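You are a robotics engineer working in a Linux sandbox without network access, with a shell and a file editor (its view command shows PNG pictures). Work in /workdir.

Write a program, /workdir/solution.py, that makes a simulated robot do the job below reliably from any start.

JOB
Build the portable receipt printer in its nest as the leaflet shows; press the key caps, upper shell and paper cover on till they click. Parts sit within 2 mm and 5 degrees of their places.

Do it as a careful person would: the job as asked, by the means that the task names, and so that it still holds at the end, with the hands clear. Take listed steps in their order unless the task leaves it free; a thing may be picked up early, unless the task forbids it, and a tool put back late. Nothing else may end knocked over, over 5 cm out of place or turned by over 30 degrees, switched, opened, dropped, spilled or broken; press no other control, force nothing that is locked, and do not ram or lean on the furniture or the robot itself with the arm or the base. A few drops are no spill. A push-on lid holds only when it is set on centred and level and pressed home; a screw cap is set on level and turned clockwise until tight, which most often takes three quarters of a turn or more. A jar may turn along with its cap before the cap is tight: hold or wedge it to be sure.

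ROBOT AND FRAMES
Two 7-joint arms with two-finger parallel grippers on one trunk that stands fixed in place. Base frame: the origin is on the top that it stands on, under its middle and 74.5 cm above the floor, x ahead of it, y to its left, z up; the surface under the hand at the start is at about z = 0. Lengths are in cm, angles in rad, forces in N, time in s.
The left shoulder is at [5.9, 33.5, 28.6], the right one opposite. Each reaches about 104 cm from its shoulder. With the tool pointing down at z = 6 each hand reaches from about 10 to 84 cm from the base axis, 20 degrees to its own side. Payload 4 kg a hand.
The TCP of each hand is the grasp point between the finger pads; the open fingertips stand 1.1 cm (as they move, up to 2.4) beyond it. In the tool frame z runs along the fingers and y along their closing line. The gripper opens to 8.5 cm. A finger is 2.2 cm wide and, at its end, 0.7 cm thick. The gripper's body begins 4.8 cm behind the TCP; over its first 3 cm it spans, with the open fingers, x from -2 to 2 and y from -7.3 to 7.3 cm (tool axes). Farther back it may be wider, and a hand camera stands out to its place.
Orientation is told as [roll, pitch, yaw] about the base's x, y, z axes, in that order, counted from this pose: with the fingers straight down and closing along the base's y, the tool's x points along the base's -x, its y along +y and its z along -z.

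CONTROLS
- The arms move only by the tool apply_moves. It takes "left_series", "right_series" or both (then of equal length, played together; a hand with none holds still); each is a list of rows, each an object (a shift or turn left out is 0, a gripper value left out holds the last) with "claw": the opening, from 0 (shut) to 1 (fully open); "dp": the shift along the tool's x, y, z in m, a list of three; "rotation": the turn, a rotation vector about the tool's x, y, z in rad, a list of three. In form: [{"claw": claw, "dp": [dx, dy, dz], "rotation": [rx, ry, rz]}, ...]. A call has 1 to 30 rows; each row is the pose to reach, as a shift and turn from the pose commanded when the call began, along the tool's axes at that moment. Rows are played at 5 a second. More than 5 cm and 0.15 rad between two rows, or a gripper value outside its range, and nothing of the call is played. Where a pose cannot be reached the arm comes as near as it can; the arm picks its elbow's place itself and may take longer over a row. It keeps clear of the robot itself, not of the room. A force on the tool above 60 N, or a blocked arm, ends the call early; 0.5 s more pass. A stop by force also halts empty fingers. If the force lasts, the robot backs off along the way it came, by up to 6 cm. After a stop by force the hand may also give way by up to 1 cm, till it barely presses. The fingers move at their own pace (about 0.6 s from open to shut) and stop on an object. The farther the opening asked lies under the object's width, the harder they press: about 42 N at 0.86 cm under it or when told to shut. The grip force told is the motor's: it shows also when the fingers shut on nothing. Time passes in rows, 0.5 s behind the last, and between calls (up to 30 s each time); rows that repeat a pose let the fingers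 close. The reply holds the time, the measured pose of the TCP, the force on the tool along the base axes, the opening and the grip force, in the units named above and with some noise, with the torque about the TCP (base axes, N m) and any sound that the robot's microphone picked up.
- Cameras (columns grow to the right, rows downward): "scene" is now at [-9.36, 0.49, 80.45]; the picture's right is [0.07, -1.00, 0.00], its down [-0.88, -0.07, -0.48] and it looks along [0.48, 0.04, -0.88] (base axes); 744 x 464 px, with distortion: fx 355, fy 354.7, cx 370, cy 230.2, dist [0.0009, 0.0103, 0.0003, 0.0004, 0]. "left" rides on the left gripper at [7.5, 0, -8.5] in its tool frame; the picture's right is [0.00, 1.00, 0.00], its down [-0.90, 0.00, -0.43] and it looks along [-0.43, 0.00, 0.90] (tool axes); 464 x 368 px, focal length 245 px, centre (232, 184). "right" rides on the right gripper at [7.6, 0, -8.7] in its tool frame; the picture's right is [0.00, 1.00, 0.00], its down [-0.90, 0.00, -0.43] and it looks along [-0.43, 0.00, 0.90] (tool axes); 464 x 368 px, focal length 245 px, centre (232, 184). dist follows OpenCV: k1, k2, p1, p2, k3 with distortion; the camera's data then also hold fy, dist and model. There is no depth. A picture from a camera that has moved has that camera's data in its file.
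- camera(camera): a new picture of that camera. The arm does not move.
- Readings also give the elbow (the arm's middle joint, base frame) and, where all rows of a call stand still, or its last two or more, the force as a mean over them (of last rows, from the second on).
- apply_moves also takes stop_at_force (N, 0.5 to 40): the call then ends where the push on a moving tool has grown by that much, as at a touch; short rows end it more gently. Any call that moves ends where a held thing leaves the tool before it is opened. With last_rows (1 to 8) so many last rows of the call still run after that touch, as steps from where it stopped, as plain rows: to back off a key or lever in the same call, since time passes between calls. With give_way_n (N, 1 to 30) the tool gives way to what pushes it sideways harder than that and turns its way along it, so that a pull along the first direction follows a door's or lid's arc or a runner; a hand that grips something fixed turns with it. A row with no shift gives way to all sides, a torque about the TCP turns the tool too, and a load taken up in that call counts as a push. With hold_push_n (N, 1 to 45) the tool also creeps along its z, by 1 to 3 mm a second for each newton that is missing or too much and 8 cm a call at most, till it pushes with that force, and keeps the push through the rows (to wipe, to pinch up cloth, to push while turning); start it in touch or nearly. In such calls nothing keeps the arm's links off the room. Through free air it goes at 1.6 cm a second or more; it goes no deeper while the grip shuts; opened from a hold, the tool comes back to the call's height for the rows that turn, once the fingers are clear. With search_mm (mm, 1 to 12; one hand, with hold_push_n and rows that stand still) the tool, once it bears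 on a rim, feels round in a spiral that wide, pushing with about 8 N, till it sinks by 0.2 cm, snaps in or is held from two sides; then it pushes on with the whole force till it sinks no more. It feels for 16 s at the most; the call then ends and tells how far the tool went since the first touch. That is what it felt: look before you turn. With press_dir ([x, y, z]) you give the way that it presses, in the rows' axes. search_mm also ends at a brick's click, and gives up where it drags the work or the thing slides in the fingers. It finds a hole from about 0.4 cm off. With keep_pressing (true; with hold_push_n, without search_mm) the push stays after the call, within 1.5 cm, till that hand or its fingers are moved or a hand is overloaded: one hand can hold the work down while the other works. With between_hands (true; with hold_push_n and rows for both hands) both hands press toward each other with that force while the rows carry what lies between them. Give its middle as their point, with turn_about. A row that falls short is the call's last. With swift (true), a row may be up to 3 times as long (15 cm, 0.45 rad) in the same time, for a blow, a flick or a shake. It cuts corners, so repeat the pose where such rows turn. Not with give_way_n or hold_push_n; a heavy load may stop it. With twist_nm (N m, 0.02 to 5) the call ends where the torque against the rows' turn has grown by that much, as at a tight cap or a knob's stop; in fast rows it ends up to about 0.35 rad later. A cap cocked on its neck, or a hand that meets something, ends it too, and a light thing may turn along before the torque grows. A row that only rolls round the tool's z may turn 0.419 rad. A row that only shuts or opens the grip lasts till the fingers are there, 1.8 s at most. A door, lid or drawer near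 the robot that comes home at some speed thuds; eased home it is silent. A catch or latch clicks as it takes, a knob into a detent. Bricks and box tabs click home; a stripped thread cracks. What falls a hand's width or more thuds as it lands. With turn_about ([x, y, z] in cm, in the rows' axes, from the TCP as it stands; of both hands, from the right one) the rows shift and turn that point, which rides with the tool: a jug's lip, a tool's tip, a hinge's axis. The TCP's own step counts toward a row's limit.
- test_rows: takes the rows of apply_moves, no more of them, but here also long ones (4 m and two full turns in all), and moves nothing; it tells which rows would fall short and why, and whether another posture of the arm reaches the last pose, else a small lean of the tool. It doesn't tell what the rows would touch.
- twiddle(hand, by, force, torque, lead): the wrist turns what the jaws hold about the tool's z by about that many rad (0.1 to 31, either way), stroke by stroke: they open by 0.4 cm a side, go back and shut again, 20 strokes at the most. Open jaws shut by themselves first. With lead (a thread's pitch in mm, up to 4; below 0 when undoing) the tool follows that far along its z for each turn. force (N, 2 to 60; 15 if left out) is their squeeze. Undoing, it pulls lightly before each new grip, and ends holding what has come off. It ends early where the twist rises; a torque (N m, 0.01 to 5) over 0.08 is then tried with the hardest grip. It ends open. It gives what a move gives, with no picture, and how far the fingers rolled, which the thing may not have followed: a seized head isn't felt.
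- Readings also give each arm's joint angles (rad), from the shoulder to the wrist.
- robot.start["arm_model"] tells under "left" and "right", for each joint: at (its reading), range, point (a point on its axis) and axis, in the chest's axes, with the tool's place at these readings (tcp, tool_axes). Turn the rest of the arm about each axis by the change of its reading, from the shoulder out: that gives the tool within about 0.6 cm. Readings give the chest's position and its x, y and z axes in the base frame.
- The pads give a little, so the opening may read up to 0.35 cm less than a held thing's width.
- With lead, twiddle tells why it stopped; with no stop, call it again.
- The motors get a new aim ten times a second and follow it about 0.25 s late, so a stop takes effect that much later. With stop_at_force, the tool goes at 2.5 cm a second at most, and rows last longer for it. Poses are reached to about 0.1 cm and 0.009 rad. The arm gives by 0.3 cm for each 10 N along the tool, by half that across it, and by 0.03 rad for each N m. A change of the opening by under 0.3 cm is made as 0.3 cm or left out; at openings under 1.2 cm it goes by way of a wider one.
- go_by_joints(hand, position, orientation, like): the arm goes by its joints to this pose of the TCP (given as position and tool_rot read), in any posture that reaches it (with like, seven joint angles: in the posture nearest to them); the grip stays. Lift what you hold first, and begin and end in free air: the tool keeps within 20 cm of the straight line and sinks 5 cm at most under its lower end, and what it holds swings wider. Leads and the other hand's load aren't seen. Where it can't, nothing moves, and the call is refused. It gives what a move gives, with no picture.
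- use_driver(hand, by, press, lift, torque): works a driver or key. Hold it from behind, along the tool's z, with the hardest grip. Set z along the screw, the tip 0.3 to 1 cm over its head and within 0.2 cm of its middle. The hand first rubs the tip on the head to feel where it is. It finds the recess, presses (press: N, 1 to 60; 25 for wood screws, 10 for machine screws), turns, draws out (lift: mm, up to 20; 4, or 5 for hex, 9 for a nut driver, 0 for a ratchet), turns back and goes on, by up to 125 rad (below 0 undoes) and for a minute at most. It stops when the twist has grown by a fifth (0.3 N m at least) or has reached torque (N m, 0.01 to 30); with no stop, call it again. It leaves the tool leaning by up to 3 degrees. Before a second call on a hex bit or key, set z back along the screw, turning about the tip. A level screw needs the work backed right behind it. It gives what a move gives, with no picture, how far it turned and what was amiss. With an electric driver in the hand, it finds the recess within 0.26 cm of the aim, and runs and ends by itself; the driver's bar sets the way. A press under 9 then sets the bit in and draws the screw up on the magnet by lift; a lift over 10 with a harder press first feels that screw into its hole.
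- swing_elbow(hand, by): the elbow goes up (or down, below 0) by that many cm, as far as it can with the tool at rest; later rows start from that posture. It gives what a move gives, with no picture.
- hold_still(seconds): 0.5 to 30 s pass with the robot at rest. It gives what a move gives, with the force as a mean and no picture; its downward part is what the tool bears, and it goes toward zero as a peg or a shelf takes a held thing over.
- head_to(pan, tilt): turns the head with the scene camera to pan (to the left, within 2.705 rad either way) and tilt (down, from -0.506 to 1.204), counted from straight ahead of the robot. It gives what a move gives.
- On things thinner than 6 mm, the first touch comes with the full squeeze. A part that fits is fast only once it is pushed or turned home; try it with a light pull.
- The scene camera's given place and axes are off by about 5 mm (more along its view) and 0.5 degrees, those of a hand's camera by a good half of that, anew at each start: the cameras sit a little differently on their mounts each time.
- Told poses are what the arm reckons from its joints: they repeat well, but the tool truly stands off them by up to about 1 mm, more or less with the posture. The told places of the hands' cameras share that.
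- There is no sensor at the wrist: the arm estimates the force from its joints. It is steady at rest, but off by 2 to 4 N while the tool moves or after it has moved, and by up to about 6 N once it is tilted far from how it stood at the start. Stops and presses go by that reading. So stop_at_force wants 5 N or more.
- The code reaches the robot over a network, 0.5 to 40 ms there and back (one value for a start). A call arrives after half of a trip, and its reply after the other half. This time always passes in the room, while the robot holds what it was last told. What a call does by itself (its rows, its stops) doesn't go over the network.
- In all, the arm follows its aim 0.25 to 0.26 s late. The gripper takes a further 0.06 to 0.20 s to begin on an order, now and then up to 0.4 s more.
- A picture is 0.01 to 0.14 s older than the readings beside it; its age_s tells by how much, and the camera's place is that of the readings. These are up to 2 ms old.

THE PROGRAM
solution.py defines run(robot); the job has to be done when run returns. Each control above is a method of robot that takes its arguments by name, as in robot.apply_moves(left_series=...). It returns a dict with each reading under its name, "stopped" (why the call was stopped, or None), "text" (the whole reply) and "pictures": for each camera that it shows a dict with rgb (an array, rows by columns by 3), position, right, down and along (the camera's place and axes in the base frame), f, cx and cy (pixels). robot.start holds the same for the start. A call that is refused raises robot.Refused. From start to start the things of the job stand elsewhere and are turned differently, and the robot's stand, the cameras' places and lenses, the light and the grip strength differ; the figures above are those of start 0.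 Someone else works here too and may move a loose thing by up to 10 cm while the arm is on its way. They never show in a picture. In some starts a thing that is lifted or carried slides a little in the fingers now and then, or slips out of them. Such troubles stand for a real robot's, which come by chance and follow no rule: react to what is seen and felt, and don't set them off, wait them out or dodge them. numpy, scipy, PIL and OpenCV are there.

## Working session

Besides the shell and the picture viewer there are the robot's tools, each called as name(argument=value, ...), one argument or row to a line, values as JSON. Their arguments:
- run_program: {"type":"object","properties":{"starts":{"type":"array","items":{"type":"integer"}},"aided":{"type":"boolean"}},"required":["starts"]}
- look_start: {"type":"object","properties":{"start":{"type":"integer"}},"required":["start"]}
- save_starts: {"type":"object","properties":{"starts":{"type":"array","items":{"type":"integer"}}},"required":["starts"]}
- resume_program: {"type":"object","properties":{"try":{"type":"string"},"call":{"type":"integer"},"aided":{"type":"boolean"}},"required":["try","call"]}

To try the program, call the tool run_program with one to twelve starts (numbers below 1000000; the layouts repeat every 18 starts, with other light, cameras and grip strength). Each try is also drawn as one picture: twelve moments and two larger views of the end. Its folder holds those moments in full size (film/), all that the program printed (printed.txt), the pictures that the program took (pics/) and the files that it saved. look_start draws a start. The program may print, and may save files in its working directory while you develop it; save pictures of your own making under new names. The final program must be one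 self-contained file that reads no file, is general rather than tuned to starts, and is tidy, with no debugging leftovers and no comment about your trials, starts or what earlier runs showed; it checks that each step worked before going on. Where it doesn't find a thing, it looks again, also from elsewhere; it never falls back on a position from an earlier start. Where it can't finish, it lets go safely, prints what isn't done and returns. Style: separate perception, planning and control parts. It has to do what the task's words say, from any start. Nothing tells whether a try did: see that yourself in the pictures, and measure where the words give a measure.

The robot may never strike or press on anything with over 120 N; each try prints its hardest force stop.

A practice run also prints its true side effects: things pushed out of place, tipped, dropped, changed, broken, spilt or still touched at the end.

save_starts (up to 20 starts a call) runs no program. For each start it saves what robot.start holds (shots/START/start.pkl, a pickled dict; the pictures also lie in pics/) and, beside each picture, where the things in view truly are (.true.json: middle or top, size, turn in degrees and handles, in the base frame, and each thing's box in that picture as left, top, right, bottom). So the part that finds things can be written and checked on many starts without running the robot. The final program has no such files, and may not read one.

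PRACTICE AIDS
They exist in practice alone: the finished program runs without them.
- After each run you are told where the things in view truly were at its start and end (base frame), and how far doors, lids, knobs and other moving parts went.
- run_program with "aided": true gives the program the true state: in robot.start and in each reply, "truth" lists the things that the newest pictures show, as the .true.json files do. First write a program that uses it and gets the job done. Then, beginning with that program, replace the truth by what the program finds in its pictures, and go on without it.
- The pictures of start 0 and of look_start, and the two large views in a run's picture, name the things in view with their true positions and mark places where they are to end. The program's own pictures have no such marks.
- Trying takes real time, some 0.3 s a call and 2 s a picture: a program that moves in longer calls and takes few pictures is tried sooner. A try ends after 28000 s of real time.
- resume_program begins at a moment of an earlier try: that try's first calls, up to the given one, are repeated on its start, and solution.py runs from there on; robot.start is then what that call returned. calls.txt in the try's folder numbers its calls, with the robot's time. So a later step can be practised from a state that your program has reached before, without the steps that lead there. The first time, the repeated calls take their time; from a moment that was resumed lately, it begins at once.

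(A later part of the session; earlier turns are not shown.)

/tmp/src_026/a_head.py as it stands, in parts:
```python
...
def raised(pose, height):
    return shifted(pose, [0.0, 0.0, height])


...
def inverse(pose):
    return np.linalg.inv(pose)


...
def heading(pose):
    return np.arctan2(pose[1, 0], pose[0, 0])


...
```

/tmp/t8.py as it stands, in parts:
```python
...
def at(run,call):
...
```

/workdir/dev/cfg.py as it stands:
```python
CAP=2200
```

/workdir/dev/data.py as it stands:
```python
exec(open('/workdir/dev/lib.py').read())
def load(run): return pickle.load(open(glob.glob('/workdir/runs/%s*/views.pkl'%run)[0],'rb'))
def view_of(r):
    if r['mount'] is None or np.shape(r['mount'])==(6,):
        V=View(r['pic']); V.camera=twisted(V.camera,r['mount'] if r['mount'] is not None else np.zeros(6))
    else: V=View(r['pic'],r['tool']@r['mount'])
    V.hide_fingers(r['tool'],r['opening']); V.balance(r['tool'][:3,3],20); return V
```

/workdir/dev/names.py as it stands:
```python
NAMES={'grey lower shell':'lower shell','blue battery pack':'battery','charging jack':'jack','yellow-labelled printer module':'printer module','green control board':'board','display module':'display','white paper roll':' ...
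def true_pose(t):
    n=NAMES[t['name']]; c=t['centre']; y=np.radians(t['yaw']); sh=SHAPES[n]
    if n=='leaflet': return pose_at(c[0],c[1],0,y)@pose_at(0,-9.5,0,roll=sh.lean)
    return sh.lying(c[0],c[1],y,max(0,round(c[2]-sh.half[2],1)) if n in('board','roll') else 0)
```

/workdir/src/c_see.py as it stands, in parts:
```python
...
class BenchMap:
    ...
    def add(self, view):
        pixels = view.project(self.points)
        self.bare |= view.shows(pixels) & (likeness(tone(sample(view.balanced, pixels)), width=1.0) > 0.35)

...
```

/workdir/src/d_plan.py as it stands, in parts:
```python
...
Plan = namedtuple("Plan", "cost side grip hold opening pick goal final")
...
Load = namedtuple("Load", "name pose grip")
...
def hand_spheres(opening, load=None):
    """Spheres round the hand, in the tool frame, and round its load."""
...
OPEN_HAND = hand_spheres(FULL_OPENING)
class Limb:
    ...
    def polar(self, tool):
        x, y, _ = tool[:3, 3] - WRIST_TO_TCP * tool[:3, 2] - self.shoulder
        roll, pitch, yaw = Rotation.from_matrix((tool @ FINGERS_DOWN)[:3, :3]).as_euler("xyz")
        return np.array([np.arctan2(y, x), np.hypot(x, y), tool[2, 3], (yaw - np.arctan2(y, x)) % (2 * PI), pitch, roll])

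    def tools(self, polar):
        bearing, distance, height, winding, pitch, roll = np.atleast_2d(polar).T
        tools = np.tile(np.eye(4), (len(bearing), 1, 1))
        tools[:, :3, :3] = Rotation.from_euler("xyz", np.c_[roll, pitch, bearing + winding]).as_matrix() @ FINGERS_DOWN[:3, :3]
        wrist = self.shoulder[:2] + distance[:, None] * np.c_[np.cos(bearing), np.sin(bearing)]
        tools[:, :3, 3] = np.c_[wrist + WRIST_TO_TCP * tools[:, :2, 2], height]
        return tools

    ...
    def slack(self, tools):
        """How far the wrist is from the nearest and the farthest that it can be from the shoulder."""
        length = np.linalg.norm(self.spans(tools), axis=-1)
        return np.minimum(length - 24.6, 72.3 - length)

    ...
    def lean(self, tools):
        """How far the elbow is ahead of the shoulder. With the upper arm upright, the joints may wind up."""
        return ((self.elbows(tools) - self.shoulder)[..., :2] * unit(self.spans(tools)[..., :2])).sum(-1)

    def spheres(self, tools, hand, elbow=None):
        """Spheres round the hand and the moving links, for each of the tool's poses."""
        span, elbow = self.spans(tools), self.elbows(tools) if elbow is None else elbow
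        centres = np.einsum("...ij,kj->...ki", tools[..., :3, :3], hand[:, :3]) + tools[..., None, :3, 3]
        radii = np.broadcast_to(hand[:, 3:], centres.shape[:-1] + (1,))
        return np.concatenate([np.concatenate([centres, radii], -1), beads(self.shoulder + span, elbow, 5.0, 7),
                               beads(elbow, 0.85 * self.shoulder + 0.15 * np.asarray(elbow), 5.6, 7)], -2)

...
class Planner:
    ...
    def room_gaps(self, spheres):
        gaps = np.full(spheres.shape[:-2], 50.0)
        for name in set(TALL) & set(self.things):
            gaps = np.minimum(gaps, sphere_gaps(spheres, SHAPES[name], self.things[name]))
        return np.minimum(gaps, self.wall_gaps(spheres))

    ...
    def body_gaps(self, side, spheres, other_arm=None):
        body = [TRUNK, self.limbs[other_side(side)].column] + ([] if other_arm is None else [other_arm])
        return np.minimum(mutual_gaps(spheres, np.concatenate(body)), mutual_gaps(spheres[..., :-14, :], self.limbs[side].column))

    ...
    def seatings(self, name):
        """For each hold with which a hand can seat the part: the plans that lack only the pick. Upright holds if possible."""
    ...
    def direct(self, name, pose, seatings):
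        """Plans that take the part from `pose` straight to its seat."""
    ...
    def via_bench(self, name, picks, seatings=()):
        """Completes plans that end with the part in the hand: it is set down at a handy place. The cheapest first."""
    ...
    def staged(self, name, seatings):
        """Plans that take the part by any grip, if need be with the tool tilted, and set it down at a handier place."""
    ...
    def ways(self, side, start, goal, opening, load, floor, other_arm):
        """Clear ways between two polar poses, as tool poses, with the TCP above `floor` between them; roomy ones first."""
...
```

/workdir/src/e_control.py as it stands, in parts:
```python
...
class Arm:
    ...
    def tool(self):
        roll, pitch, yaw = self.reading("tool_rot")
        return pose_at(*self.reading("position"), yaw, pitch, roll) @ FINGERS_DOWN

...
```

```bash
cd /workdir && sed -n 330,620p src/f_job.py
```

```text
        if min(map(cost, plans), default=np.inf) > 8 and (seatings or not due):
            plans += [plan._replace(cost=plan.cost + 4) for plan in self.planner.staged(name, seatings)]
        best = {}
        for plan in sorted(plans, key=cost):
            best.setdefault((plan.side, plan.pick.tobytes()), plan)
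        return list(best.values())[:8]

    def next_part(self, name):
        """The part to take in hand now: the one that is due, or one that is in its way."""
        for other in self.lookout.loose:
            if other != name and thing_gap(name, self.planner.seat_of(name), other, self.things[other]) < 0.3:
                return other
        if not self.plans(name, True):
            for gap, other in self.planner.neighbours(name, self.lookout.loose):
                if gap < 4 and self.plans(other, False):
                    return other
        return name

    # ---- taking a part

    def prepared(self, plan):
        """Whether a part's host has been measured by the hand that is to seat it, held much as it will be then."""
        side, put = self.previewed
        return not plan.final or (side == plan.side and np.linalg.norm(twist_between(put, plan.goal @ plan.hold)[3:]) < 0.8)

    def prepare(self, name, plan):
        arm, put = self.arms[plan.side], plan.goal @ plan.hold
        if not self.prepared(plan) and self.mover.visit(arm, arm.above(raised(put, 3.0)), later=[arm.above(plan.pick)]):
            self.lookout.measure_host(arm.look(), SHAPES[name].seat.host)
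            self.previewed = plan.side, put
        return self.prepared(plan)

    def approach(self, name, due):
        """Brings the fingers close over the part and makes sure how it lies. Gives the plan for it."""
        seen_from, unseen, self.previewed = None, 0, (None, None)
        for _ in range(6):
            plans = self.plans(name, due)
            for plan in plans:
                arm = self.arms[plan.side]
                twist = twist_between(arm.tool, arm.above(plan.pick))
                if (seen_from is arm and np.linalg.norm(twist[:3]) < 2.0 and np.linalg.norm(twist[3:]) < 0.25
                        and plan.cost < plans[0].cost + 2 and self.prepared(plan)):
                    return plan
            for plan in plans:
                arm = self.arms[plan.side]
                hover, later = arm.above(plan.pick), [arm.above(plan.goal @ plan.hold)]
                opening = self.planner.widest(plan.side, hover, plan.opening)
                if self.prepare(name, plan) and self.mover.visit(arm, hover, opening, [(plan.pick, plan.opening)], later):
                    break
                self.planner.failures.append(plan.pick)
            else:
                if name in self.lookout.fallen or not plans:
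                    self.drag_clear(name)
                raise Trouble(f"no hand can get at the {name}")
            self.busy_side = arm.side
            if name in self.lookout.fallen or unseen > 1:       # such a part has been measured from elsewhere
                return plan
            view = arm.look()
            seen_from = arm if self.lookout.spot(view, name, self.things[name][:3, 3]) else None
            self.lookout.refresh(view, name)
            unseen += not seen_from
            if not seen_from and not self.lookout.find(name):
                break
        raise Trouble(f"the {name} is not where it was seen")

    def take(self, name, plan):
        arm, top = self.arms[plan.side], placed(self.things[name], SHAPES[name].corners)[:, 2].max()
        clearance = top + 0.8 - ground_gap(plan.pick, plan.opening)
        arm.go((arm.above(plan.pick), 2), (raised(plan.pick, max(clearance, 2.5)), 1.2, plan.opening))
        self.planner.failures.append(plan.pick)
        if name not in self.lookout.fallen and self.lookout.has_moved(arm.look(), name):
            raise Trouble(f"the {name} has moved")
        if not arm.go((plan.pick, 0.5), stop_at_force=8):
            self.lookout.lose(name)
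            raise Trouble(f"the fingers met something beside the {name}")
        arm.set_opening(plan.grip.width - 0.9)
        if not -0.45 < arm.opening - plan.grip.width < 0.25:
            arm.set_opening(plan.opening)
            self.lookout.lose(name)
            raise Trouble(f"the fingers did not close on the {name} as they should")
        self.planner.failures.pop()
        self.lookout.fallen.discard(name)
        off = twist_between(plan.pick, arm.tool) * [1, 0, 1, 0, 1, 0]
        arm.load = Load(name, inverse(twisted(plan.hold, off)), plan.grip)
        del self.things[name]
        arm.rise()
        self.check_load(arm)

    def drag_clear(self, name):
        """Drags a part that no hand can grip away from the printer's side."""
        for _, side, tool, shift in self.planner.drags(name):
            arm = self.arms[side]
            if self.mover.visit(arm, arm.above(tool), 0.0, [(tool, None), (shifted(tool, shift), None)]):
                arm.go((raised(tool, 0.8), 1.5))
                arm.go((raised(tool, fingertip(0) + 0.2 - tool[2, 3]), 0.25), stop_at_force=6)
                arm.go((shifted(arm.aim, shift), 0.4), hold_push_n=6)
                arm.rise()
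                self.things[name] = shifted(self.things[name], shift)
                return self.lookout.lose(name)

    def check_load(self, arm):
        if arm.opening < arm.load.grip.width - 0.55 or "left the" in (arm.readings["stopped"] or ""):
            name = arm.load.name
            self.things[name], arm.load = levelled(arm.tool @ arm.load.pose, 0.0), None
            self.lookout.lose(name)
            raise Trouble(f"the {name} slipped out of the fingers")

    def carry(self, arm, hover, put):
        """Takes the part in the hand to a pose from which it can go on to `put`. Tells whether it got there."""
        self.mover.make_room(arm, [hover, arm.above(put)])
        arrived = self.mover.travel(arm, hover, then=[(arm.above(put), None), (put, None)])
        self.check_load(arm)
        return arrived

    # ---- putting it down

    def let_go(self, arm, spare):
        name, pose, grip = arm.load
        self.things[name], arm.load = arm.tool @ pose, None
        hover = arm.above(arm.aim)
        arm.go((arm.aim, 1, max(grip.width + spare, 1.3)), (raised(arm.aim, 1.2), 0.7), (hover, 2.5), (hover, 1, FULL_OPENING))

    def set_down(self, arm):
        """Sets the part in the hand down on the bench; one that is due where it can be taken on to its seat."""
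        name, pose, grip = arm.load
        held = [Plan(0.0, arm.side, grip, inverse(pose), arm.opening, arm.tool, None, False)]
        seatings = self.planner.seatings(name) if name == STEPS[len(self.seated)] else []
        plans = self.planner.via_bench(name, held, seatings) or self.planner.via_bench(name, held)
        for plan in plans[:8]:
            put = plan.goal @ plan.hold
            if self.carry(arm, arm.above(put), put):
                arm.go((raised(put, 2.0), 1.5), (raised(put, 1.2), 0.4))
                if not arm.go((raised(put, -0.8), 0.25), stop_at_force=6):
                    self.let_go(arm, 1.0)
                    self.things[name] = levelled(plan.goal, 0.0)
                    if plan.goal[2, 2] < 0.995 or plan.goal[2, 3] > 0.3:
                        self.lookout.lose(name)
                    return
                arm.rise()
        raise Trouble(f"there is no way to set the {name} down")

    def free_hands(self):
        """Lifts the hands clear, and sets down what they hold."""
        for arm in self.arms.values():
            try:
                arm.rise()
                if arm.load:
                    self.check_load(arm)
                    self.set_down(arm)
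            except Trouble:
                pass

    # ---- seating it

    def line_up(self, arm, turn):
        """Brings the part up to the nest and checks how it sits in the hand; gives the tool's pose that seats it."""
        name, pose, grip = arm.load
        goal = raised(self.planner.seat_of(name) @ turn, grip.release)
        put = goal @ inverse(pose)
        if not any(self.carry(arm, porch, put) for porch in self.planner.porches(arm.side, arm.load, arm.tool, arm.above(put))):
            raise Trouble(f"there is no way to bring the {name} to its place")
        arm.load = self.lookout.in_hand(arm)
        return goal @ inverse(arm.load.pose)

    def lower_into(self, arm, put, search):
        """Lowers the part into its guides, feeling for them if it lands on a rim. Tells whether it went home."""
        seat, release, clicks = SHAPES[arm.load.name].seat, arm.load.grip.release, arm.clicks
        gate = seat.lead - release
        slack = 0.35 if seat.press or seat.clicks else max(0.28, 0.35 * gate)
        least = arm.floor - CRUISE + self.planner.top_near(put[:3, 3], 14 + SHAPES[arm.load.name].radius) + 0.8
        entry = raised(put, max(least - put[2, 3], gate + 0.8))

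        def deep():
            return arm.tool[2, 3] - put[2, 3] < slack

        def home():
            return arm.clicks > clicks if seat.clicks else deep()

        arm.go((entry, 2.5), (entry, 1), (entry, 1), (raised(put, gate + 0.8), 1.5), (raised(put, gate + 0.4), 0.25))
        self.check_load(arm)
        arm.go((raised(put, gate + 0.3), 0.2), (raised(put, 0 if release else -0.6), 0.2), stop_at_force=6)
        self.check_load(arm)
        if not home() and deep():
            arm.push(12)
        if not home():
            arm.push(16 if seat.clicks else 8, search_mm=search)
        self.check_load(arm)
        return home()

    def press_home(self, arm, name):
        """Presses on a part with shut fingers. Tells whether it clicked."""
        spot, clicks = placed(self.things[name], SHAPES[name].seat.press), arm.clicks
        tips = placed(arm.aim, [(x, 0, fingertip(0)) for x in (-1.1, 1.1)])
        tool = shifted(arm.aim, spot - [*tips.mean(0)[:2], tips[:, 2].min()])
        arm.go((arm.above(tool), 3, 0.0), (raised(tool, 1.0), 1.5))
        arm.go((raised(tool, -0.5), 0.25), stop_at_force=6)
        for force in (20, 30, 42):
            if arm.clicks == clicks:
                arm.push(force)
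        arm.rise()
        arm.set_opening(FULL_OPENING)
        return arm.clicks > clicks

    def insert(self, name, plan):
        arm, seat = self.arms[plan.side], SHAPES[name].seat
        turn, clicks = pose_at(yaw=heading(plan.goal) - heading(self.planner.seat_of(name))), arm.clicks
        for search in (3, 6):
            if self.lower_into(arm, self.line_up(arm, turn), search):
                break
            arm.rise()
        else:
            raise Trouble(f"the {name} does not go into its place")
        self.let_go(arm, 0.5)
        if seat.press and arm.clicks == clicks and not self.press_home(arm, name):
            self.lookout.lose(name)
            raise Trouble(f"the {name} does not click")
        if not self.lookout.confirm(arm, name, turn) and arm.clicks == clicks:
            self.lookout.lose(name)
            raise Trouble(f"the {name} did not stay in its place")
        self.seated.append(name)

    # ---- the whole

    def locate(self, name):
        if name not in self.lookout.sure and not self.lookout.find(name):
            raise Missing(f"the {name} is nowhere to be seen")

    def settled(self, name):
        """Counts a part as mounted that needs no press and has come to lie in its seat."""
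        seat, home = SHAPES[name].seat, self.planner.seat_near(name)
        if home is not None and not seat.clicks and not seat.press:
            self.things[name] = levelled(self.things[name], home[2, 3])
            self.lookout.fallen.discard(name)
            self.seated.append(name)
        return name in self.seated

    def mount(self, name):
        """Tries to get a part into its seat till it is there."""
        troubles = []
        self.planner.failures.clear()
        for _ in range(20):
            try:
                self.locate(name)
                if self.settled(name):
                    return
                part = self.next_part(name)
                self.locate(part)
                plan = self.approach(part, part == name)
                self.take(part, plan)
                if plan.final:
                    return self.insert(name, plan)
                self.set_down(self.arms[plan.side])
            except Trouble as trouble:
                troubles.append(trouble)
                self.free_hands()
                if sum(isinstance(t, Missing) for t in troubles) > 1 or any(arm.load for arm in self.arms.values()):
                    break
        raise troubles[-1] if troubles else Trouble(f"the {name} could not be brought to its place")

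    def finish(self):
        """Lowers what is still in a hand onto whatever is below it, and takes the hands away."""
        try:
            for arm in self.arms.values():
                if arm.load:
                    arm.go((raised(arm.aim, -arm.aim[2, 3]), 0.4), stop_at_force=6)
                    self.let_go(arm, 1.0)
            if "nest" in self.things:
                self.mover.withdraw(self.things["nest"][:3, 3])
        except Trouble as trouble:
            print(f"The hands are not clear: {trouble}.")

    def run(self):
        try:
            self.lookout.survey()
            for name in STEPS:
                self.mount(name)
        except Trouble as trouble:
            print(f"Stopped: {trouble}. Not mounted: {', '.join(STEPS[len(self.seated):])}.")
        self.finish()


def run(robot):
    Job(robot).run()
```

```bash
cd /workdir && cat src/e_control.py; cat dev/t8.py; sed -n '/def righting_holds/,/def seat_of/p' src/d_plan.py
```

```text
# ======================================================================== control

class Arm:
    """Moves one arm and takes pictures with its camera. `readings` is shared with the other arm."""

    def __init__(self, robot, side, limb, readings):
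        self.robot, self.side, self.limb, self.readings = robot, side, limb, readings
        self.mount = inverse(self.tool) @ told_camera(robot.start["pictures"][side])
        self.aim = self.tool        # the pose that the arm was last told to take; rows count from there
        self.load = None
        self.clicks = 0

    def reading(self, name):
        return np.array(self.readings[f"{self.side}_{name}"], float)

    @property
    def tool(self):
        roll, pitch, yaw = self.reading("tool_rot")
        return pose_at(*self.reading("position"), yaw, pitch, roll) @ FINGERS_DOWN

    @property
    def opening(self):
        return float(self.reading("opening"))

    @property
    def sense(self):
        return 1 if self.side == "left" else -1

    @property
    def polar(self):
        """The arm's polar pose, with the winding counted as its last joint has it."""
        polar = self.limb.polar(self.tool)
        by_joint = PI - self.sense * self.reading("joint angles")[6]
        polar[3] = by_joint + wrapped(polar[3] - by_joint)
        return polar

    @property
    def spheres(self):
        return self.limb.spheres(self.tool, hand_spheres(self.opening, self.load), self.reading("elbow"))

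    @property
    def floor(self):
        """The least height at which the TCP travels."""
        corners = placed(self.load.pose, SHAPES[self.load.name].corners) if self.load else np.zeros((1, 3))
        return CRUISE + max(fingertip(0), -(corners @ self.tool[2, :3]).min())

    def above(self, tool):
        return raised(tool, max(self.floor - tool[2, 3], 3.0))

    def series(self, steps):
        """The rows for (pose, opening) steps, with turns that go on growing past half a turn."""
        rows, turn = [], np.zeros(3)
        for pose, opening in steps:
            twist = twist_between(self.aim, pose)
            turn = min((twist[3:] + 2 * PI * k * unit(twist[3:]) for k in (0, -1)), key=lambda t: np.linalg.norm(t - turn))
            if np.linalg.norm(turn) > 5.2:
                break
            rows.append({"dp": (twist[:3] / 100).tolist(), "rotation": turn.tolist()})
            if opening is not None:
                rows[-1]["claw"] = float(np.clip(opening / FULL_OPENING, 0, 1))
        return {f"{self.side}_series": rows}

    def order(self, control, goal=None, **arguments):
        """Calls one of the robot's controls, which may have a goal for the tool. Tells whether it ran to its end."""
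        try:
            reply = control(**arguments)
        except self.robot.Refused as refusal:
            raise Trouble(f"the {self.side} arm refused a move ({refusal})") from None
        self.readings.update(reply)
        self.clicks += "snap" in reply["text"].partition("heard")[2]
        done = not reply["stopped"] and "out of reach" not in reply["text"]
        miss = twist_between(self.tool, self.tool if goal is None else goal)
        self.aim = twisted(self.tool, 0.75 * miss * (done and np.linalg.norm(miss[:3]) < 0.3))
        return done

    def play(self, steps, **options):
        """Goes through (pose, opening) steps. Tells whether it got to the last one without a stop."""
        calls = [steps[k:k + 30] for k in range(0, len(steps), 30)]
        return all(self.order(self.robot.apply_moves, call[-1][0], **self.series(call), **options) for call in calls)

    def try_out(self, steps):
        """Whether the arm can go through the steps, and whether it can reach the last one at all."""
        try:
            text = self.robot.test_rows(**self.series(steps[::-1][::len(steps) // 30 + 1][::-1]))["text"]
        except self.robot.Refused:
            return True, True
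        return "every row is in reach" in text, "no clear posture" not in text

    def go(self, *legs, **options):
        """Goes straight along each leg: (pose, longest step) or (pose, longest step, opening)."""
        steps, pose = [], self.aim
        for goal, step, *opening in legs:
            twist = twist_between(pose, goal)
            count = int(max(np.linalg.norm(twist[:3]) / step, np.linalg.norm(twist[3:]) / 0.135)) + 1
            steps += [(twisted(pose, twist * (k + 1) / count), opening[0] if opening else None) for k in range(count)]
            pose = goal
        return self.play(steps, **options)

    def rise(self):
        """Goes straight up to the travelling height."""
        if self.tool[2, 3] < self.floor - 0.3:
            self.go((raised(self.aim, 1.2), 0.6), (self.above(self.aim), 2.5))

    def set_opening(self, opening):
        return self.play([(self.aim, opening)] * 2)

    def push(self, force, **options):
        """Presses straight down."""
        rows = self.series([(self.aim, None)] * (2 if options else 6))
        self.order(self.robot.apply_moves, **rows, hold_push_n=force, press_dir=(-self.aim[2, :3]).tolist(), **options)

    def raise_elbow(self):
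        try:
            self.order(self.robot.swing_elbow, hand=self.side, by=30)
        except Trouble:
            pass

    def take_posture(self, like):
        """Brings the joints near the given angles, with the tool staying where it is. Tells whether that worked."""
        try:
            return self.order(self.robot.go_by_joints, hand=self.side, position=self.reading("position").tolist(),
                              orientation=self.reading("tool_rot").tolist(), like=[float(angle) for angle in like])
        except Trouble:
            return False

    def unwind(self, limit):
        """Straightens an upper arm that is twisted beyond the limit, if need be in steps. Tells whether it was."""
        if abs(self.reading("joint angles")[2]) < limit:
            return False
        self.go((raised(self.tool, max(self.floor + 8 - self.tool[2, 3], 0)), 3))
        bearing, winding = self.polar[[0, 3]]
        if not self.take_posture([-self.sense * bearing, 0.4, 0.0, 1.6, 0.0, 1.3, self.sense * (PI - winding)]):
            self.go((raised(self.tool, max(25 - self.tool[2, 3], 0)), 3))
            for _ in range(6):
                swing, _, twist, *rest = self.reading("joint angles")
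                step = np.clip(twist, -0.5, 0.5)
                self.take_posture([swing - step, 0.0, twist - step, *rest])
        return True

    def look(self):
        view = View(self.robot.camera(camera=self.side)["pictures"][self.side], self.tool @ self.mount)
        view.hide_fingers(self.tool, self.opening)
        view.balance(self.tool[:3, 3], 20)
        return view


class Mover:
    """Takes the two arms about the room along the planner's ways."""

    def __init__(self, robot, planner):
        self.planner = planner
        readings = dict(robot.start)
        self.arms = {side: Arm(robot, side, planner.limbs[side], readings) for side in SIDES}

    def travel(self, arm, goal, opening=None, then=()):
        """Takes a clear way to the goal and the opening, if the arm can also go on through the steps that follow."""
        narrow = opening and min(arm.opening, opening)
        width, other_arm = narrow or arm.opening, self.arms[other_side(arm.side)].spheres
        tools = np.array([goal, *(tool for tool, _ in then)])
        if mutual_gaps(arm.limb.spheres(tools, hand_spheres(opening or width, arm.load)), other_arm).min() < 2.5:
            return False
        for _ in range(2):
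            ways = self.planner.ways(arm.side, arm.polar, arm.limb.polar(goal), width, arm.load, arm.floor, other_arm)
            for way in islice(ways, 0, 30, 5):
                steps = [(tool, narrow) for tool in way] + [(way[-1], opening)]
                playable, reachable = arm.try_out([*steps, *then])
                if playable:
                    return arm.play(steps)
                if not reachable:
                    break
            if not arm.unwind(1.25):
                break
        return False

    def make_room(self, arm, tools):
        """Parks the other arm, unless it is clear already of this one's work at and between the poses."""
        idle = self.arms[other_side(arm.side)]
        polar = [arm.polar] + [arm.limb.polar(tool) for tool in tools]
        sweep = np.concatenate([np.linspace(a, b, 6) for a, b in zip(polar, polar[1:])])
        busy = arm.limb.spheres(arm.limb.tools(sweep), OPEN_HAND).reshape(-1, 4)
        if mutual_gaps(idle.spheres, busy) < 9:
            self.park(idle, busy)

    def park(self, arm, busy):
        return any(polar_distance(polar, arm.polar) < 3 or self.travel(arm, arm.limb.tools(polar)[0])
                   for polar in self.planner.parking(arm.side, arm.polar, busy)[:8])

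    def visit(self, arm, tool, opening=FULL_OPENING, then=(), later=()):
        """Takes an empty hand to a pose, with the other arm out of its way there and at the `later` poses."""
        self.make_room(arm, [tool, *later])
        return self.travel(arm, tool, opening, then) and (not arm.unwind(1.9) or self.travel(arm, tool, opening, then))

    def withdraw(self, point):
        """Takes both hands well away from a point of the bench."""
        for arm in self.arms.values():
            if np.linalg.norm(arm.tool[:2, 3] - point[:2]) < 30:
                self.park(arm, beads(point, point + [0, 0, 40], 14, 4))
exec(open('/workdir/dev/data.py').read())
def planner(run,call):
    ST=pickle.load(open('/workdir/runs/%s/state_%d.pkl'%(run,call),'rb'))
    th=ST['things']; P=Planner(ST['start'],th); P.bench.bare=ST['bare']; P.bench.supports=ST['supports']; return P,th,ST
def at(run,call):
    import glob
    st=max(c for c in (int(f.split('_')[-1][:-4]) for f in glob.glob('/workdir/runs/%s/state_*.pkl'%run)) if c<=call)
    P,th,ST=planner(run,st)
    V=pickle.load(open('/workdir/runs/%s/views.pkl'%run,'rb'))
    v=[v for v in V if v['call']<=call][-1]; th.clear(); th.update(v['things'])
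    if 'any' in v: th[v['any'][0]]=v['any'][6]
    return P,th,v
    def righting_holds(self, name):
        """Holds for a toppled part. The best lean one way, so that the part stands up when the hand leans the other."""
        shape, pose = SHAPES[name], self.things[name]
        middle = placed(pose, shape.middle)
        lines = pose[:3, :3].T if shape.fold else np.array([[0, 0, 1], unit(np.cross(pose[:3, 2], [0, 0, 1])), pose[:3, 2]])
        # A lean, the fingers' depth below the middle, and how far they stand to one side of it.
        styles = [(lean, 0.45, 1.1 * np.sign(lean)) for lean in LEANS] + list(product([0.0], (0.45, 0.0), (0.0, 0.7, -0.7)))
        for (line, half), flip, (lean, depth, aside) in product(zip(lines, shape.half), (0, PI), styles):
            if abs(line[2]) < 0.6:
                yaw = np.arctan2(line[1], line[0]) - PI / 2 + flip
                corner = pose_at(*middle[:2], max(middle[2] - depth, 0.12), yaw, lean) @ FINGERS_DOWN
                hold = inverse(pose) @ corner @ pose_at(aside, 0, -fingertip(2 * half))
                cost = 5 * np.arccos(attitude(hold)[2, 2]) - 3 * depth + abs(aside)
                yield cost, Grip(0, 0, 0, 0, 2 * half, NO_ROOM, 0), hold

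    def stands(self, name, pose, side, grip, hold, spares, least=0.2, widest=FULL_OPENING):
        """Where the tool can hold a part that lies at `pose`: (cost, the part's pose, opening), the cheapest first."""
        found = []
        for turn in SHAPES[name].turns:
            tool = pose @ turn @ hold
            strain = self.strain(side, tool, widest) if ground_gap(tool, grip.width) > 0.04 else np.inf
            if not np.isfinite(strain):
                continue
            shut_gap = self.bench_gap(hand_boxes(grip.width), tool, name) + 0.2
            for spare in spares if shut_gap > least else ():
                opening = min(grip.width + spare, FULL_OPENING)
                gap = min(shut_gap, self.bench_gap(hand_boxes(opening), tool, name))
                if gap > least:
                    found.append((strain + shortfall(gap, 0.9, 2.5) + 0.6 * (spares[0] - spare), pose @ turn, opening))
        return sorted(found, key=first)

    def seat_of(self, name):
```

View /workdir/runs/031_start205/film.png

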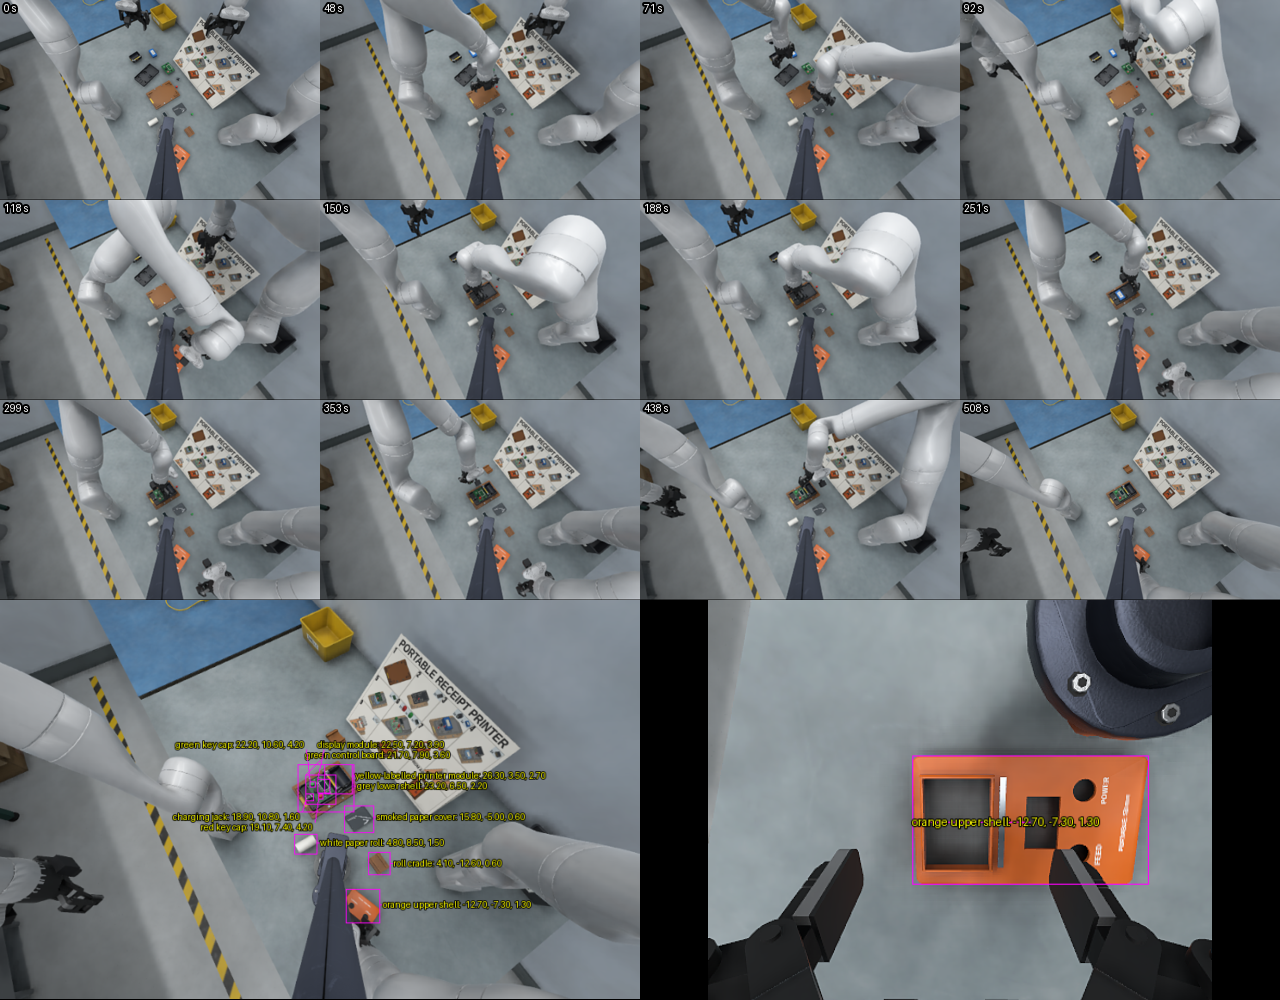

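```bash
cd /workdir && sed -n '215,260p' runs/031_start205/calls.txt | cut -c1-170; grep -n "upper shell" runs/031_start205/log.txt | head -30 | cut -c1-170; sed -n '/==== upper shell/,/TROUBLE in approach/p' runs/031_start205/log.txt | cut -c1-200 | head -30; cat dev/tail.py | head -120
```

```text
215 407.7 s apply_moves
216 409.9 s apply_moves
217 412.0 s apply_moves
218 412.0 s camera
219 412.9 s test_rows
220 415.6 s apply_moves
221 417.0 s test_rows
222 421.9 s apply_moves
223 422.0 s camera
224 425.2 s test_rows
225 430.7 s apply_moves
226 430.8 s camera
227 434.5 s test_rows
228 437.8 s apply_moves
229 441.2 s test_rows
230 447.7 s apply_moves
231 449.8 s apply_moves
232 449.9 s camera
233 454.4 s apply_moves
234 454.5 s camera
235 456.2 s apply_moves
236 457.5 s apply_moves
237 459.0 s apply_moves
238 466.3 s test_rows
239 467.7 s apply_moves
240 471.7 s test_rows
241 473.4 s apply_moves
242 476.0 s test_rows
243 477.3 s apply_moves
244 482.4 s test_rows
245 483.8 s apply_moves
246 485.4 s test_rows
247 486.8 s apply_moves
248 488.3 s test_rows
249 489.6 s apply_moves
250 493.5 s test_rows
251 495.4 s apply_moves
252 497.9 s test_rows
253 499.3 s apply_moves
254 505.3 s apply_moves
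255 507.6 s apply_moves
6:      upper shell [-12.57  -7.5 ] vs truth [ 0.13 -0.1  -0.02] 0.2 1
94:find upper shell
103:      best upper shell q0.87 n67 [-12.66  -7.32   0.01] vs truth [0.04 0.08 0.  ] 0.4
104:      best upper shell q0.87 n67 [-12.66  -7.32   0.01] vs truth [ 0.04  0.08 -0.  ] 0.4
409:==== upper shell at call 218
410:next_part upper shell
411:approach upper shell 
422:   TROUBLE in approach no hand can get at the upper shell
424:next_part upper shell
425:approach upper shell 
432:      best upper shell q0.86 n113 [-12.75  -7.33   0.02] vs truth [-0.06  0.07  0.01] 0.4
433:      best upper shell q0.86 n113 [-12.75  -7.33   0.03] vs truth [-0.06  0.07  0.02] 0.4
434:      fit upper shell q0.86 n113 [-0.05  0.08  0.02] [-0.1 -0.  -0.1] vs truth [-0.06  0.07  0.02] 0.4 | guess [ 0.04  0.08 -0.  ] 0.4
435:take upper shell right cost 8.5 grip [0.   4.64 2.05 1.57 4.66] open 6.5 tilt 0.25 final False
438:      fit upper shell q0.82 n112 [-0.    0.    0.01] [-0.1 -0.   0.1] vs truth [-0.06  0.07  0.02] 0.4 | guess [-0.06  0.07  0.01] 0.4
454:   TROUBLE in set_down there is no way to set the upper shell down
470:   TROUBLE in set_down there is no way to set the upper shell down
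==== upper shell at call 218
next_part upper shell
approach upper shell 
park left 
  [220] 415.6 l n11  [36.79, 42.51, 12.97] yaw -2.62 F [1.6, -1.1, 1.6] o 8.51 j -0.0 0.3 0.3 -0.0  
  [222] 421.9 r n22  [26.69, 3.25, 12.75] yaw -2.35 F [-0.3, 0.7, 0.0] o 8.51 j 1.0 0.5 -0.1 -0.3  
  [223] picture right #52
      fit nest q0.72 n388 [-0.04 -0.1   0.03] [ 0.   0.1 -0.2]  | guess 
      fit lower shell q0.58 n100 [ 0.01  0.   -0.  ] [0.  0.  0.1] vs truth [ 0.02  0.05 -0.26] 0.2 | guess [ 0.02  0.06 -0.26] 0.1
  [225] 430.7 r n25  [26.58, 3.15, 12.78] yaw 0.80 F [1.1, 0.8, -0.2] o 8.51 j 0.4 0.7 -1.0 2.2  
  [226] picture right #53
      fit nest q0.74 n374 [0.05 0.06 0.01] [0.  0.  0.2]  | guess 
      fit lower shell q0.59 n98 [-0.01  0.    0.  ] [-0.   0.  -0.1] vs truth [ 0.03 -0.02 -0.26] 0.3 | guess [ 0.03 -0.03 -0.26] 0.4
   TROUBLE in approach no hand can get at the upper shell


# ------------------------------------------------------------------------ dev harness
import pickle, os, time, traceback
np.set_printoptions(precision=2, suppress=True, linewidth=200)
exec(open('/workdir/dev/names.py').read())
CFG = {}
exec(open('/workdir/dev/cfg.py').read(), CFG)
LOG = open('log.txt', 'w')
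def log(*a):
    print(*a, file=LOG, flush=True)
class Spy:
    def __init__(s, r):
        s.r = r; s.start = r.start; s.Refused = r.Refused; s.n = CFG.get('CALL', 0); s.truth = {}; s.pics = 0; s.last = dict(r.start); s.note(r.start)
    def note(s, rep):
        for t in rep.get('truth') or []:
            s.truth[NAMES.get(t['name'], t['name'])] = t
    def __getattr__(s, k):
        def call(**kw):
            s.n += 1
            if s.last.get('clock', 0) > CFG.get('CAP', 1100): log('TROUBLE clock cap'); raise SystemExit
            try: rep = getattr(s.r, k)(**kw)
            except s.r.Refused as e: log('  [%d] REFUSED' % s.n, k, str(e)[:300]); raise
            s.note(rep); s.last.update({a: b for a, b in rep.items() if a != 'pictures'})
            if k in ('apply_moves', 'swing_elbow', 'go_by_joints'):
                side = kw.get('hand') or ('left' if 'left_series' in kw else 'right'); rows = kw.get(side + '_series', ())
                extra = [l for l in rep['text'].splitlines() if not l.startswith(('left_', 'right_', 'clock', 'chest', 'head', 'stopped in')) and 'joints allow a turn' not in l]
                j = rep[side + '_joint angles']
                log('  [%d] %.1f %s %s %s' % (s.n, rep['clock'], side[0], 'n%d' % len(rows) if rows else k, ' '.join('%s=%s' % (a[:5], b) for a, b in kw.items() if 'series' not in a and rows)), rep[side + '_position'], 'yaw %.2f' % rep[side + '_tool_rot'][2], 'F', rep[side + '_wrist_force'], 'o', rep[side + '_opening'], 'j %.1f %.1f %.1f %.1f' % (j[0], j[1], j[2], j[6]), (rep['stopped'] or '').split('; the commanded')[0].replace('the force on the tool changed by as much as was asked', 'FORCE'), ' | '.join(extra)[:400])
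            elif k == 'test_rows':
                if 'every row' not in rep['text']: log('  [%d] test' % s.n, rep['text'][:200].replace('\n', ' '))
            elif k == 'camera':
                s.pic = rep['pictures'][kw['camera']]; s.seen = rep.get('truth'); log('  [%d] picture %s #%d' % (s.n, kw['camera'], len(VIEWS))); s.pics += 1
            else: log('  [%d]' % s.n, k, kw)
            return rep
        return call
VIEWS = []
def shape_name(shape): return [n for n in SHAPES if SHAPES[n] is shape][0]
def vs_truth(n, pose):
    t = JOB.spy.truth.get(n); sh = SHAPES[n]
    if not t: return ''
    return 'vs truth %s %.1f%s' % (placed(pose, sh.middle) - t['centre'], np.degrees(wrapped((heading(pose) - np.radians(t['yaw'])) * sh.fold) / max(sh.fold, 1)), ' tilt %d' % t['tilt'] if t.get('tilt') and n != 'roll' else '')
_fit = fit; DEPTH = [0]
def fit(view, shape, guess, *a, **k):
    f = _fit(view, shape, guess, *a, **k)
    if DEPTH[0] or not hasattr(view, 'rec'): return f
    n = shape_name(shape); d = twist_between(guess, f.pose)
    log('      fit %s q%.2f n%d' % (n, f.quality, f.count), d[:3], np.degrees(d[3:]).round(1), vs_truth(n, f.pose), '| guess', vs_truth(n, guess)[9:])
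    view.rec['fits'].append((n, guess, f.pose, f.quality, [(shape_name(s), p) for s, p in (a[0] if a else ())], a[1:]))
    return f
_best_fit = best_fit
def best_fit(view, shape, *a, **k):
    DEPTH[0] += 1
    try: f = _best_fit(view, shape, *a, **k)
    finally: DEPTH[0] -= 1
    n = shape_name(shape); log('      best %s q%.2f n%d' % (n, f.quality, f.count), f.pose[:3, 3], vs_truth(n, f.pose) if f.count else '')
    return f
_any = any_pose
def any_pose(views, shape, point, reach, top, others):
    DEPTH[0] += 1; t = time.process_time()
    try: f = _any(views, shape, point, reach, top, others)
    finally: DEPTH[0] -= 1
    n = shape_name(shape); log('      ANY %s q%.2f n%d tilt %.0f z %.2f %.0fs' % (n, f.quality, f.count, np.degrees(np.arccos(np.clip(f.pose[2, 2], -1, 1))), f.pose[2, 3], time.process_time() - t), vs_truth(n, f.pose))
    views[-1].rec['any'] = (n, [[r is v.rec for r in VIEWS].index(True) for v in views], point, reach, top, [(shape_name(s), p) for s, p in others], f.pose, f.quality, JOB.spy.truth.get(n))
    return f
_calibrate = calibrate
def calibrate(views, shape, *a):
    r = _calibrate(views, shape, *a); log('      calibrated on', shape_name(shape), r[0][:3], np.degrees(r[0][3:]), 'q%.2f' % r[1].quality, r[1].pose[:3, 3], '%.1f' % np.degrees(heading(r[1].pose))); return r
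_look = Arm.look
def look(arm, *a, **k):
    v = _look(arm, *a, **k)
    v.rec = dict(pic=JOB.spy.pic, side=arm.side, tool=arm.tool, opening=arm.opening, mount=arm.mount, load=arm.load and (arm.load[0], arm.load[1], tuple(arm.load[2])), things=dict(JOB.things), seated=list(JOB.seated), truth=JOB.spy.seen, fits=[], call=JOB.spy.n, step=getattr(JOB, 'step', None))
    VIEWS.append(v.rec); return v
Arm.look = look
def show(x):
    if isinstance(x, Plan): return '%s cost %.1f grip %s open %.1f tilt %.2f final %s' % (x.side, x.cost, np.round(x.grip[:5], 2), x.opening, np.arccos(min(1, -x.pick[2, 2])), x.final)
    return x if isinstance(x, str) else x.side if isinstance(x, Arm) else str(x) if isinstance(x, np.ndarray) and x.shape == (3,) else ''
def traced(cls, name):
    f = getattr(cls, name)
    def g(self, *a, **k):
        log('%s %s' % (name, ' '.join(map(show, a))))
        try: return f(self, *a, **k)
        except Trouble as t:
            if not hasattr(t, 'told'): t.told = 1; log('   TROUBLE in', name, t)
            raise
    setattr(cls, name, g)
for _c, _ns in ((Job, 'next_part approach take insert set_down free_hands press_home drag_clear'), (Lookout, 'calibrate find view_of look_round examine'), (Mover, 'park withdraw')):
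    for _n in _ns.split(): traced(_c, _n)
_ro = Lookout.read_overview
def read_overview(self, *a):
    t = time.process_time(); old = set(self.things); _ro(self, *a); log('overview %.0fs' % (time.process_time() - t))
    for n in SEARCH_ORDER:
        if n not in old: log('     ', n, self.things[n][:2, 3] if n in self.things else 'MISSING', vs_truth(n, self.things[n]) if n in self.things else '', len(self.leads.get(n, ())))
Lookout.read_overview = read_overview
_li = Job.lower_into
def lower_into(self, arm, put, *a):
    r = _li(self, arm, put, *a); d = twist_between(put, arm.tool); log('      lowered', r, d[:3], np.degrees(d[3:]).round(1)); return r
Job.lower_into = lower_into
_cf = Lookout.confirm
def confirm(self, arm, name, turn):
    r = _cf(self, arm, name, turn); st = SHAPES[name].seat; d = twist_between(self.things[st.host] @ st.pose, self.things[name] @ inverse(turn)); log('      confirmed', name, r, d[:3], np.degrees(d[3:]).round(1)); return r
Lookout.confirm = confirm
_ih = Lookout.in_hand
def in_hand(self, arm):
    r = _ih(self, arm)
    if r is not arm.load: log('      SLID', (r.pose - arm.load.pose)[:3, 3])
    return r
Lookout.in_hand = in_hand
_mount = Job.mount
def mount(self, name):
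    if name in self.seated: return
    self.step = name; L = self.lookout
    pickle.dump(dict(things=self.things, seated=self.seated, mounts={s: a.mount for s, a in self.arms.items()}, busy=self.busy_side, start={k: self.spy.start[k] for k in ('arm_model', 'chest axes', 'chest position')}, sure=L.sure, leads=L.leads, bare=L.bench.bare, supports=L.bench.supports, overview={k: v for k, v in L.overview.__dict__.items() if k not in ('known_slopes', 'rgb')}), open('state_%d.pkl' % self.spy.n, 'wb'))
    log('==== %s at call %d' % (name, self.spy.n))
    if name == CFG.get('STOP'): raise SystemExit
    return _mount(self, name)
Job.mount = mount
if CFG.get('RESUME'):
    ST = pickle.load(open(CFG['RESUME'], 'rb'))
    def survey(self):
```

```bash
cd /workdir && cat > /tmp/a1.py <<'EOF'
exec(open('/workdir/dev/t8.py').read())
import time
P,th,v=at('031_start205',237)
name='upper shell'
print({k:p[:3,3].round(1) for k,p in th.items()}, heading(th['leaflet']))
se=P.seatings(name)
plans=sorted(P.direct(name,th[name],se),key=first)
for p in plans[:6]: print('direct',p.side,round(p.cost,1),np.round(p.grip[:5],2),P.limbs[p.side].polar(p.pick).round(2))
st=P.staged(name,se)
seen=set()
for p in st:
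    k=(p.side,p.pick.tobytes())
    if k in seen: continue
    seen.add(k); print('staged',p.side,round(p.cost,1),np.round(p.grip[:5],2),P.limbs[p.side].polar(p.pick).round(2), p.goal[:3,3].round(1), P.limbs[p.side].polar(p.goal@p.hold).round(2))
p=[p for p in st if p.side=='right' and abs(p.pick[0,3]+17.15)<0.5][0]
limb=P.limbs['right']; tool=raised(p.pick,6.6); load=Load(name,inverse(p.hold),p.grip)
pose=th.pop(name)
held=[Plan(0.0,'right',p.grip,p.hold,4.68,tool,None,False)]
pl=P.via_bench(name,held,se)
other=P.limbs['left'].spheres(P.limbs['left'].tools([1.1,32,13,2.8,0,0]),OPEN_HAND)[0]
hand=hand_spheres(4.68,load)
sp=limb.spheres(tool[None],hand)
print('start margins',limb.slack(tool),limb.lean(tool),P.body_gaps('right',sp,other),P.room_gaps(sp))
for q in pl[:8]:
    put=q.goal@q.hold; goal=raised(put,11.07-put[2,3]); t=time.time()
    w=list(islice(P.ways('right',limb.polar(tool),limb.polar(goal),4.68,load,11.07,other),30))
    print(round(q.cost,1),q.goal[:3,3].round(1),limb.polar(goal).round(2),len(w),round(time.time()-t,1))
EOF
python3 /tmp/a1.py
```

```text
{'nest': array([23.2,  6.6,  0. ]), 'leaflet': array([ 36.3, -10.1,  -0. ]), 'yellow bin': array([83.6, 19.1,  0. ]), 'upper shell': array([-12.8,  -7.3,   0. ]), 'roll': array([4.8, 8.6, 0. ]), 'cradle': array([  4.2, -12.6,  -0. ]), 'cover': array([15.8, -5. , -0. ]), 'board rest': array([42. ,  7.2,  0. ]), 'lower shell': array([23.2,  6.5,  0.8]), 'jack': array([19. , 10.8,  1. ]), 'battery': array([21.6,  8. ,  1. ]), 'printer module': array([26.3,  3.5,  1. ]), 'board': array([21.7,  8. ,  3.1]), 'red cap': array([19.1,  7.5,  3.6]), 'green cap': array([22.3, 10.6,  3.6]), 'display': array([22.5,  7.2,  3.2])} -2.3565409633604437
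direct right 6.0 [0.   4.64 2.05 1.57 4.66] [ 2.26 35.97  4.22  5.14 -0.   -0.  ]
direct right 6.5 [0.   4.64 2.05 1.57 4.66] [ 2.26 35.97  4.22  5.14 -0.   -0.  ]
direct right 7.5 [0.   4.64 2.05 1.57 4.66] [ 2.26 35.97  4.22  2.    0.    0.  ]
direct right 7.9 [0.   4.64 2.05 1.57 4.66] [ 2.26 35.97  4.22  2.    0.    0.  ]
staged right 3.8 [0.   4.64 2.05 1.57 4.66] [ 2.26 35.97  4.22  5.14 -0.   -0.  ] [32.2 24.6  0. ] [ 1.17 67.48  4.2   5.11  0.    0.  ]
staged right 4.3 [0.   4.64 2.05 1.57 4.66] [ 2.26 35.97  4.22  2.    0.    0.  ] [32.2 24.6  0. ] [ 1.17 67.48  4.2   1.97  0.    0.  ]
staged right 4.5 [0.   4.64 2.05 1.57 4.66] [ 2.49 33.38  4.42  4.92 -0.25 -0.  ] [32.2 24.6  0. ] [ 1.29 64.74  4.41  4.99 -0.25  0.  ]
staged right 4.5 [0.   4.64 2.05 1.57 4.66] [ 2.49 33.38  4.42  1.78  0.25  0.  ] [32.2 24.6  0. ] [ 1.29 64.74  4.41  1.85  0.25  0.  ]
start margins 13.73016439152309 17.098682371064164 [1.517] [21.65]
1.8 [32.2 24.6  0. ] [ 1.17 67.48 11.07  5.11  0.    0.  ] 16 1.8
1.8 [32.2 24.6  0. ] [ 1.08 65.29 11.07  3.63  0.    0.  ] 0 1.8
1.9 [32.2 24.6  0. ] [ 1.12 67.59 11.07  4.38  0.    0.  ] 0 1.8
2.0 [32.2 24.6  0. ] [ 1.07 61.75 11.07  2.85  0.    0.  ] 0 1.9
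2.2 [32.2 24.6  0. ] [ 1.11 59.04 11.07  2.03  0.    0.  ] 0 1.9
2.3 [41.2 24.6  0. ] [ 0.95 66.52 11.07  2.97  0.    0.  ] 0 1.9
2.5 [35.2 18.6  0. ] [ 1.09 63.32 11.07  5.19  0.    0.  ] 9 1.7
2.5 [32.2 24.6  0. ] [ 1.21 65.   11.07  5.86  0.    0.  ] 3 1.7
```

```bash
cd /workdir && cat >> /tmp/a1.py <<'EOF'
print(limb.polar(tool).round(2))
s=limb.polar(tool)
for d in (22,24,26,28,30,33):
    pol=np.array([[b,d,11.07,s[3],s[4],0] for b in np.arange(2.5,0.9,-0.2)])
    t=limb.tools(pol); sp=limb.spheres(t,hand)
    print(d,'slack',limb.slack(t)[0].round(1),'lean',limb.lean(t)[0].round(1),'body',P.body_gaps('right',sp,other).round(1),'room',P.room_gaps(sp).round(0))
EOF
sed -i 's/^for q in pl\[:8\]:/for q in pl[:0]:/' /tmp/a1.py; python3 /tmp/a1.py | tail -8
```

```text
start margins 13.73016439152309 17.098682371064164 [1.517] [21.65]
[ 2.26 35.97 10.82  5.14 -0.   -0.  ]
22 slack 1.2 lean 7.4 body [4.3 4.3 4.3 3.7 3.2 3.2 4.3 4.3] room [20. 19. 17. 14. 12.  9.  6.  4.]
24 slack 2.9 lean 8.9 body [6.3 6.3 4.  2.1 1.4 1.6 4.7 6.3] room [20. 20. 18. 16. 13. 10.  7.  4.]
26 slack 4.7 lean 10.3 body [ 8.3  5.4  2.2  0.4 -0.5  0.2  3.6  8. ] room [21. 21. 20. 17. 14. 11.  8.  5.]
28 slack 6.5 lean 11.7 body [ 9.2  4.3  0.6 -1.6 -2.3 -1.3  2.5  7.7] room [21. 21. 21. 19. 16. 12.  9.  5.]
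30 slack 8.3 lean 13.0 body [ 8.6  3.5 -1.2 -3.4 -3.8 -2.5  1.9  7.7] room [21. 21. 21. 20. 17. 14. 10.  6.]
33 slack 11.1 lean 15.0 body [ 7.1  3.  -3.6 -5.7 -4.5 -4.3  1.8  8.2] room [21. 21. 21. 21. 19. 15. 11.  7.]
```

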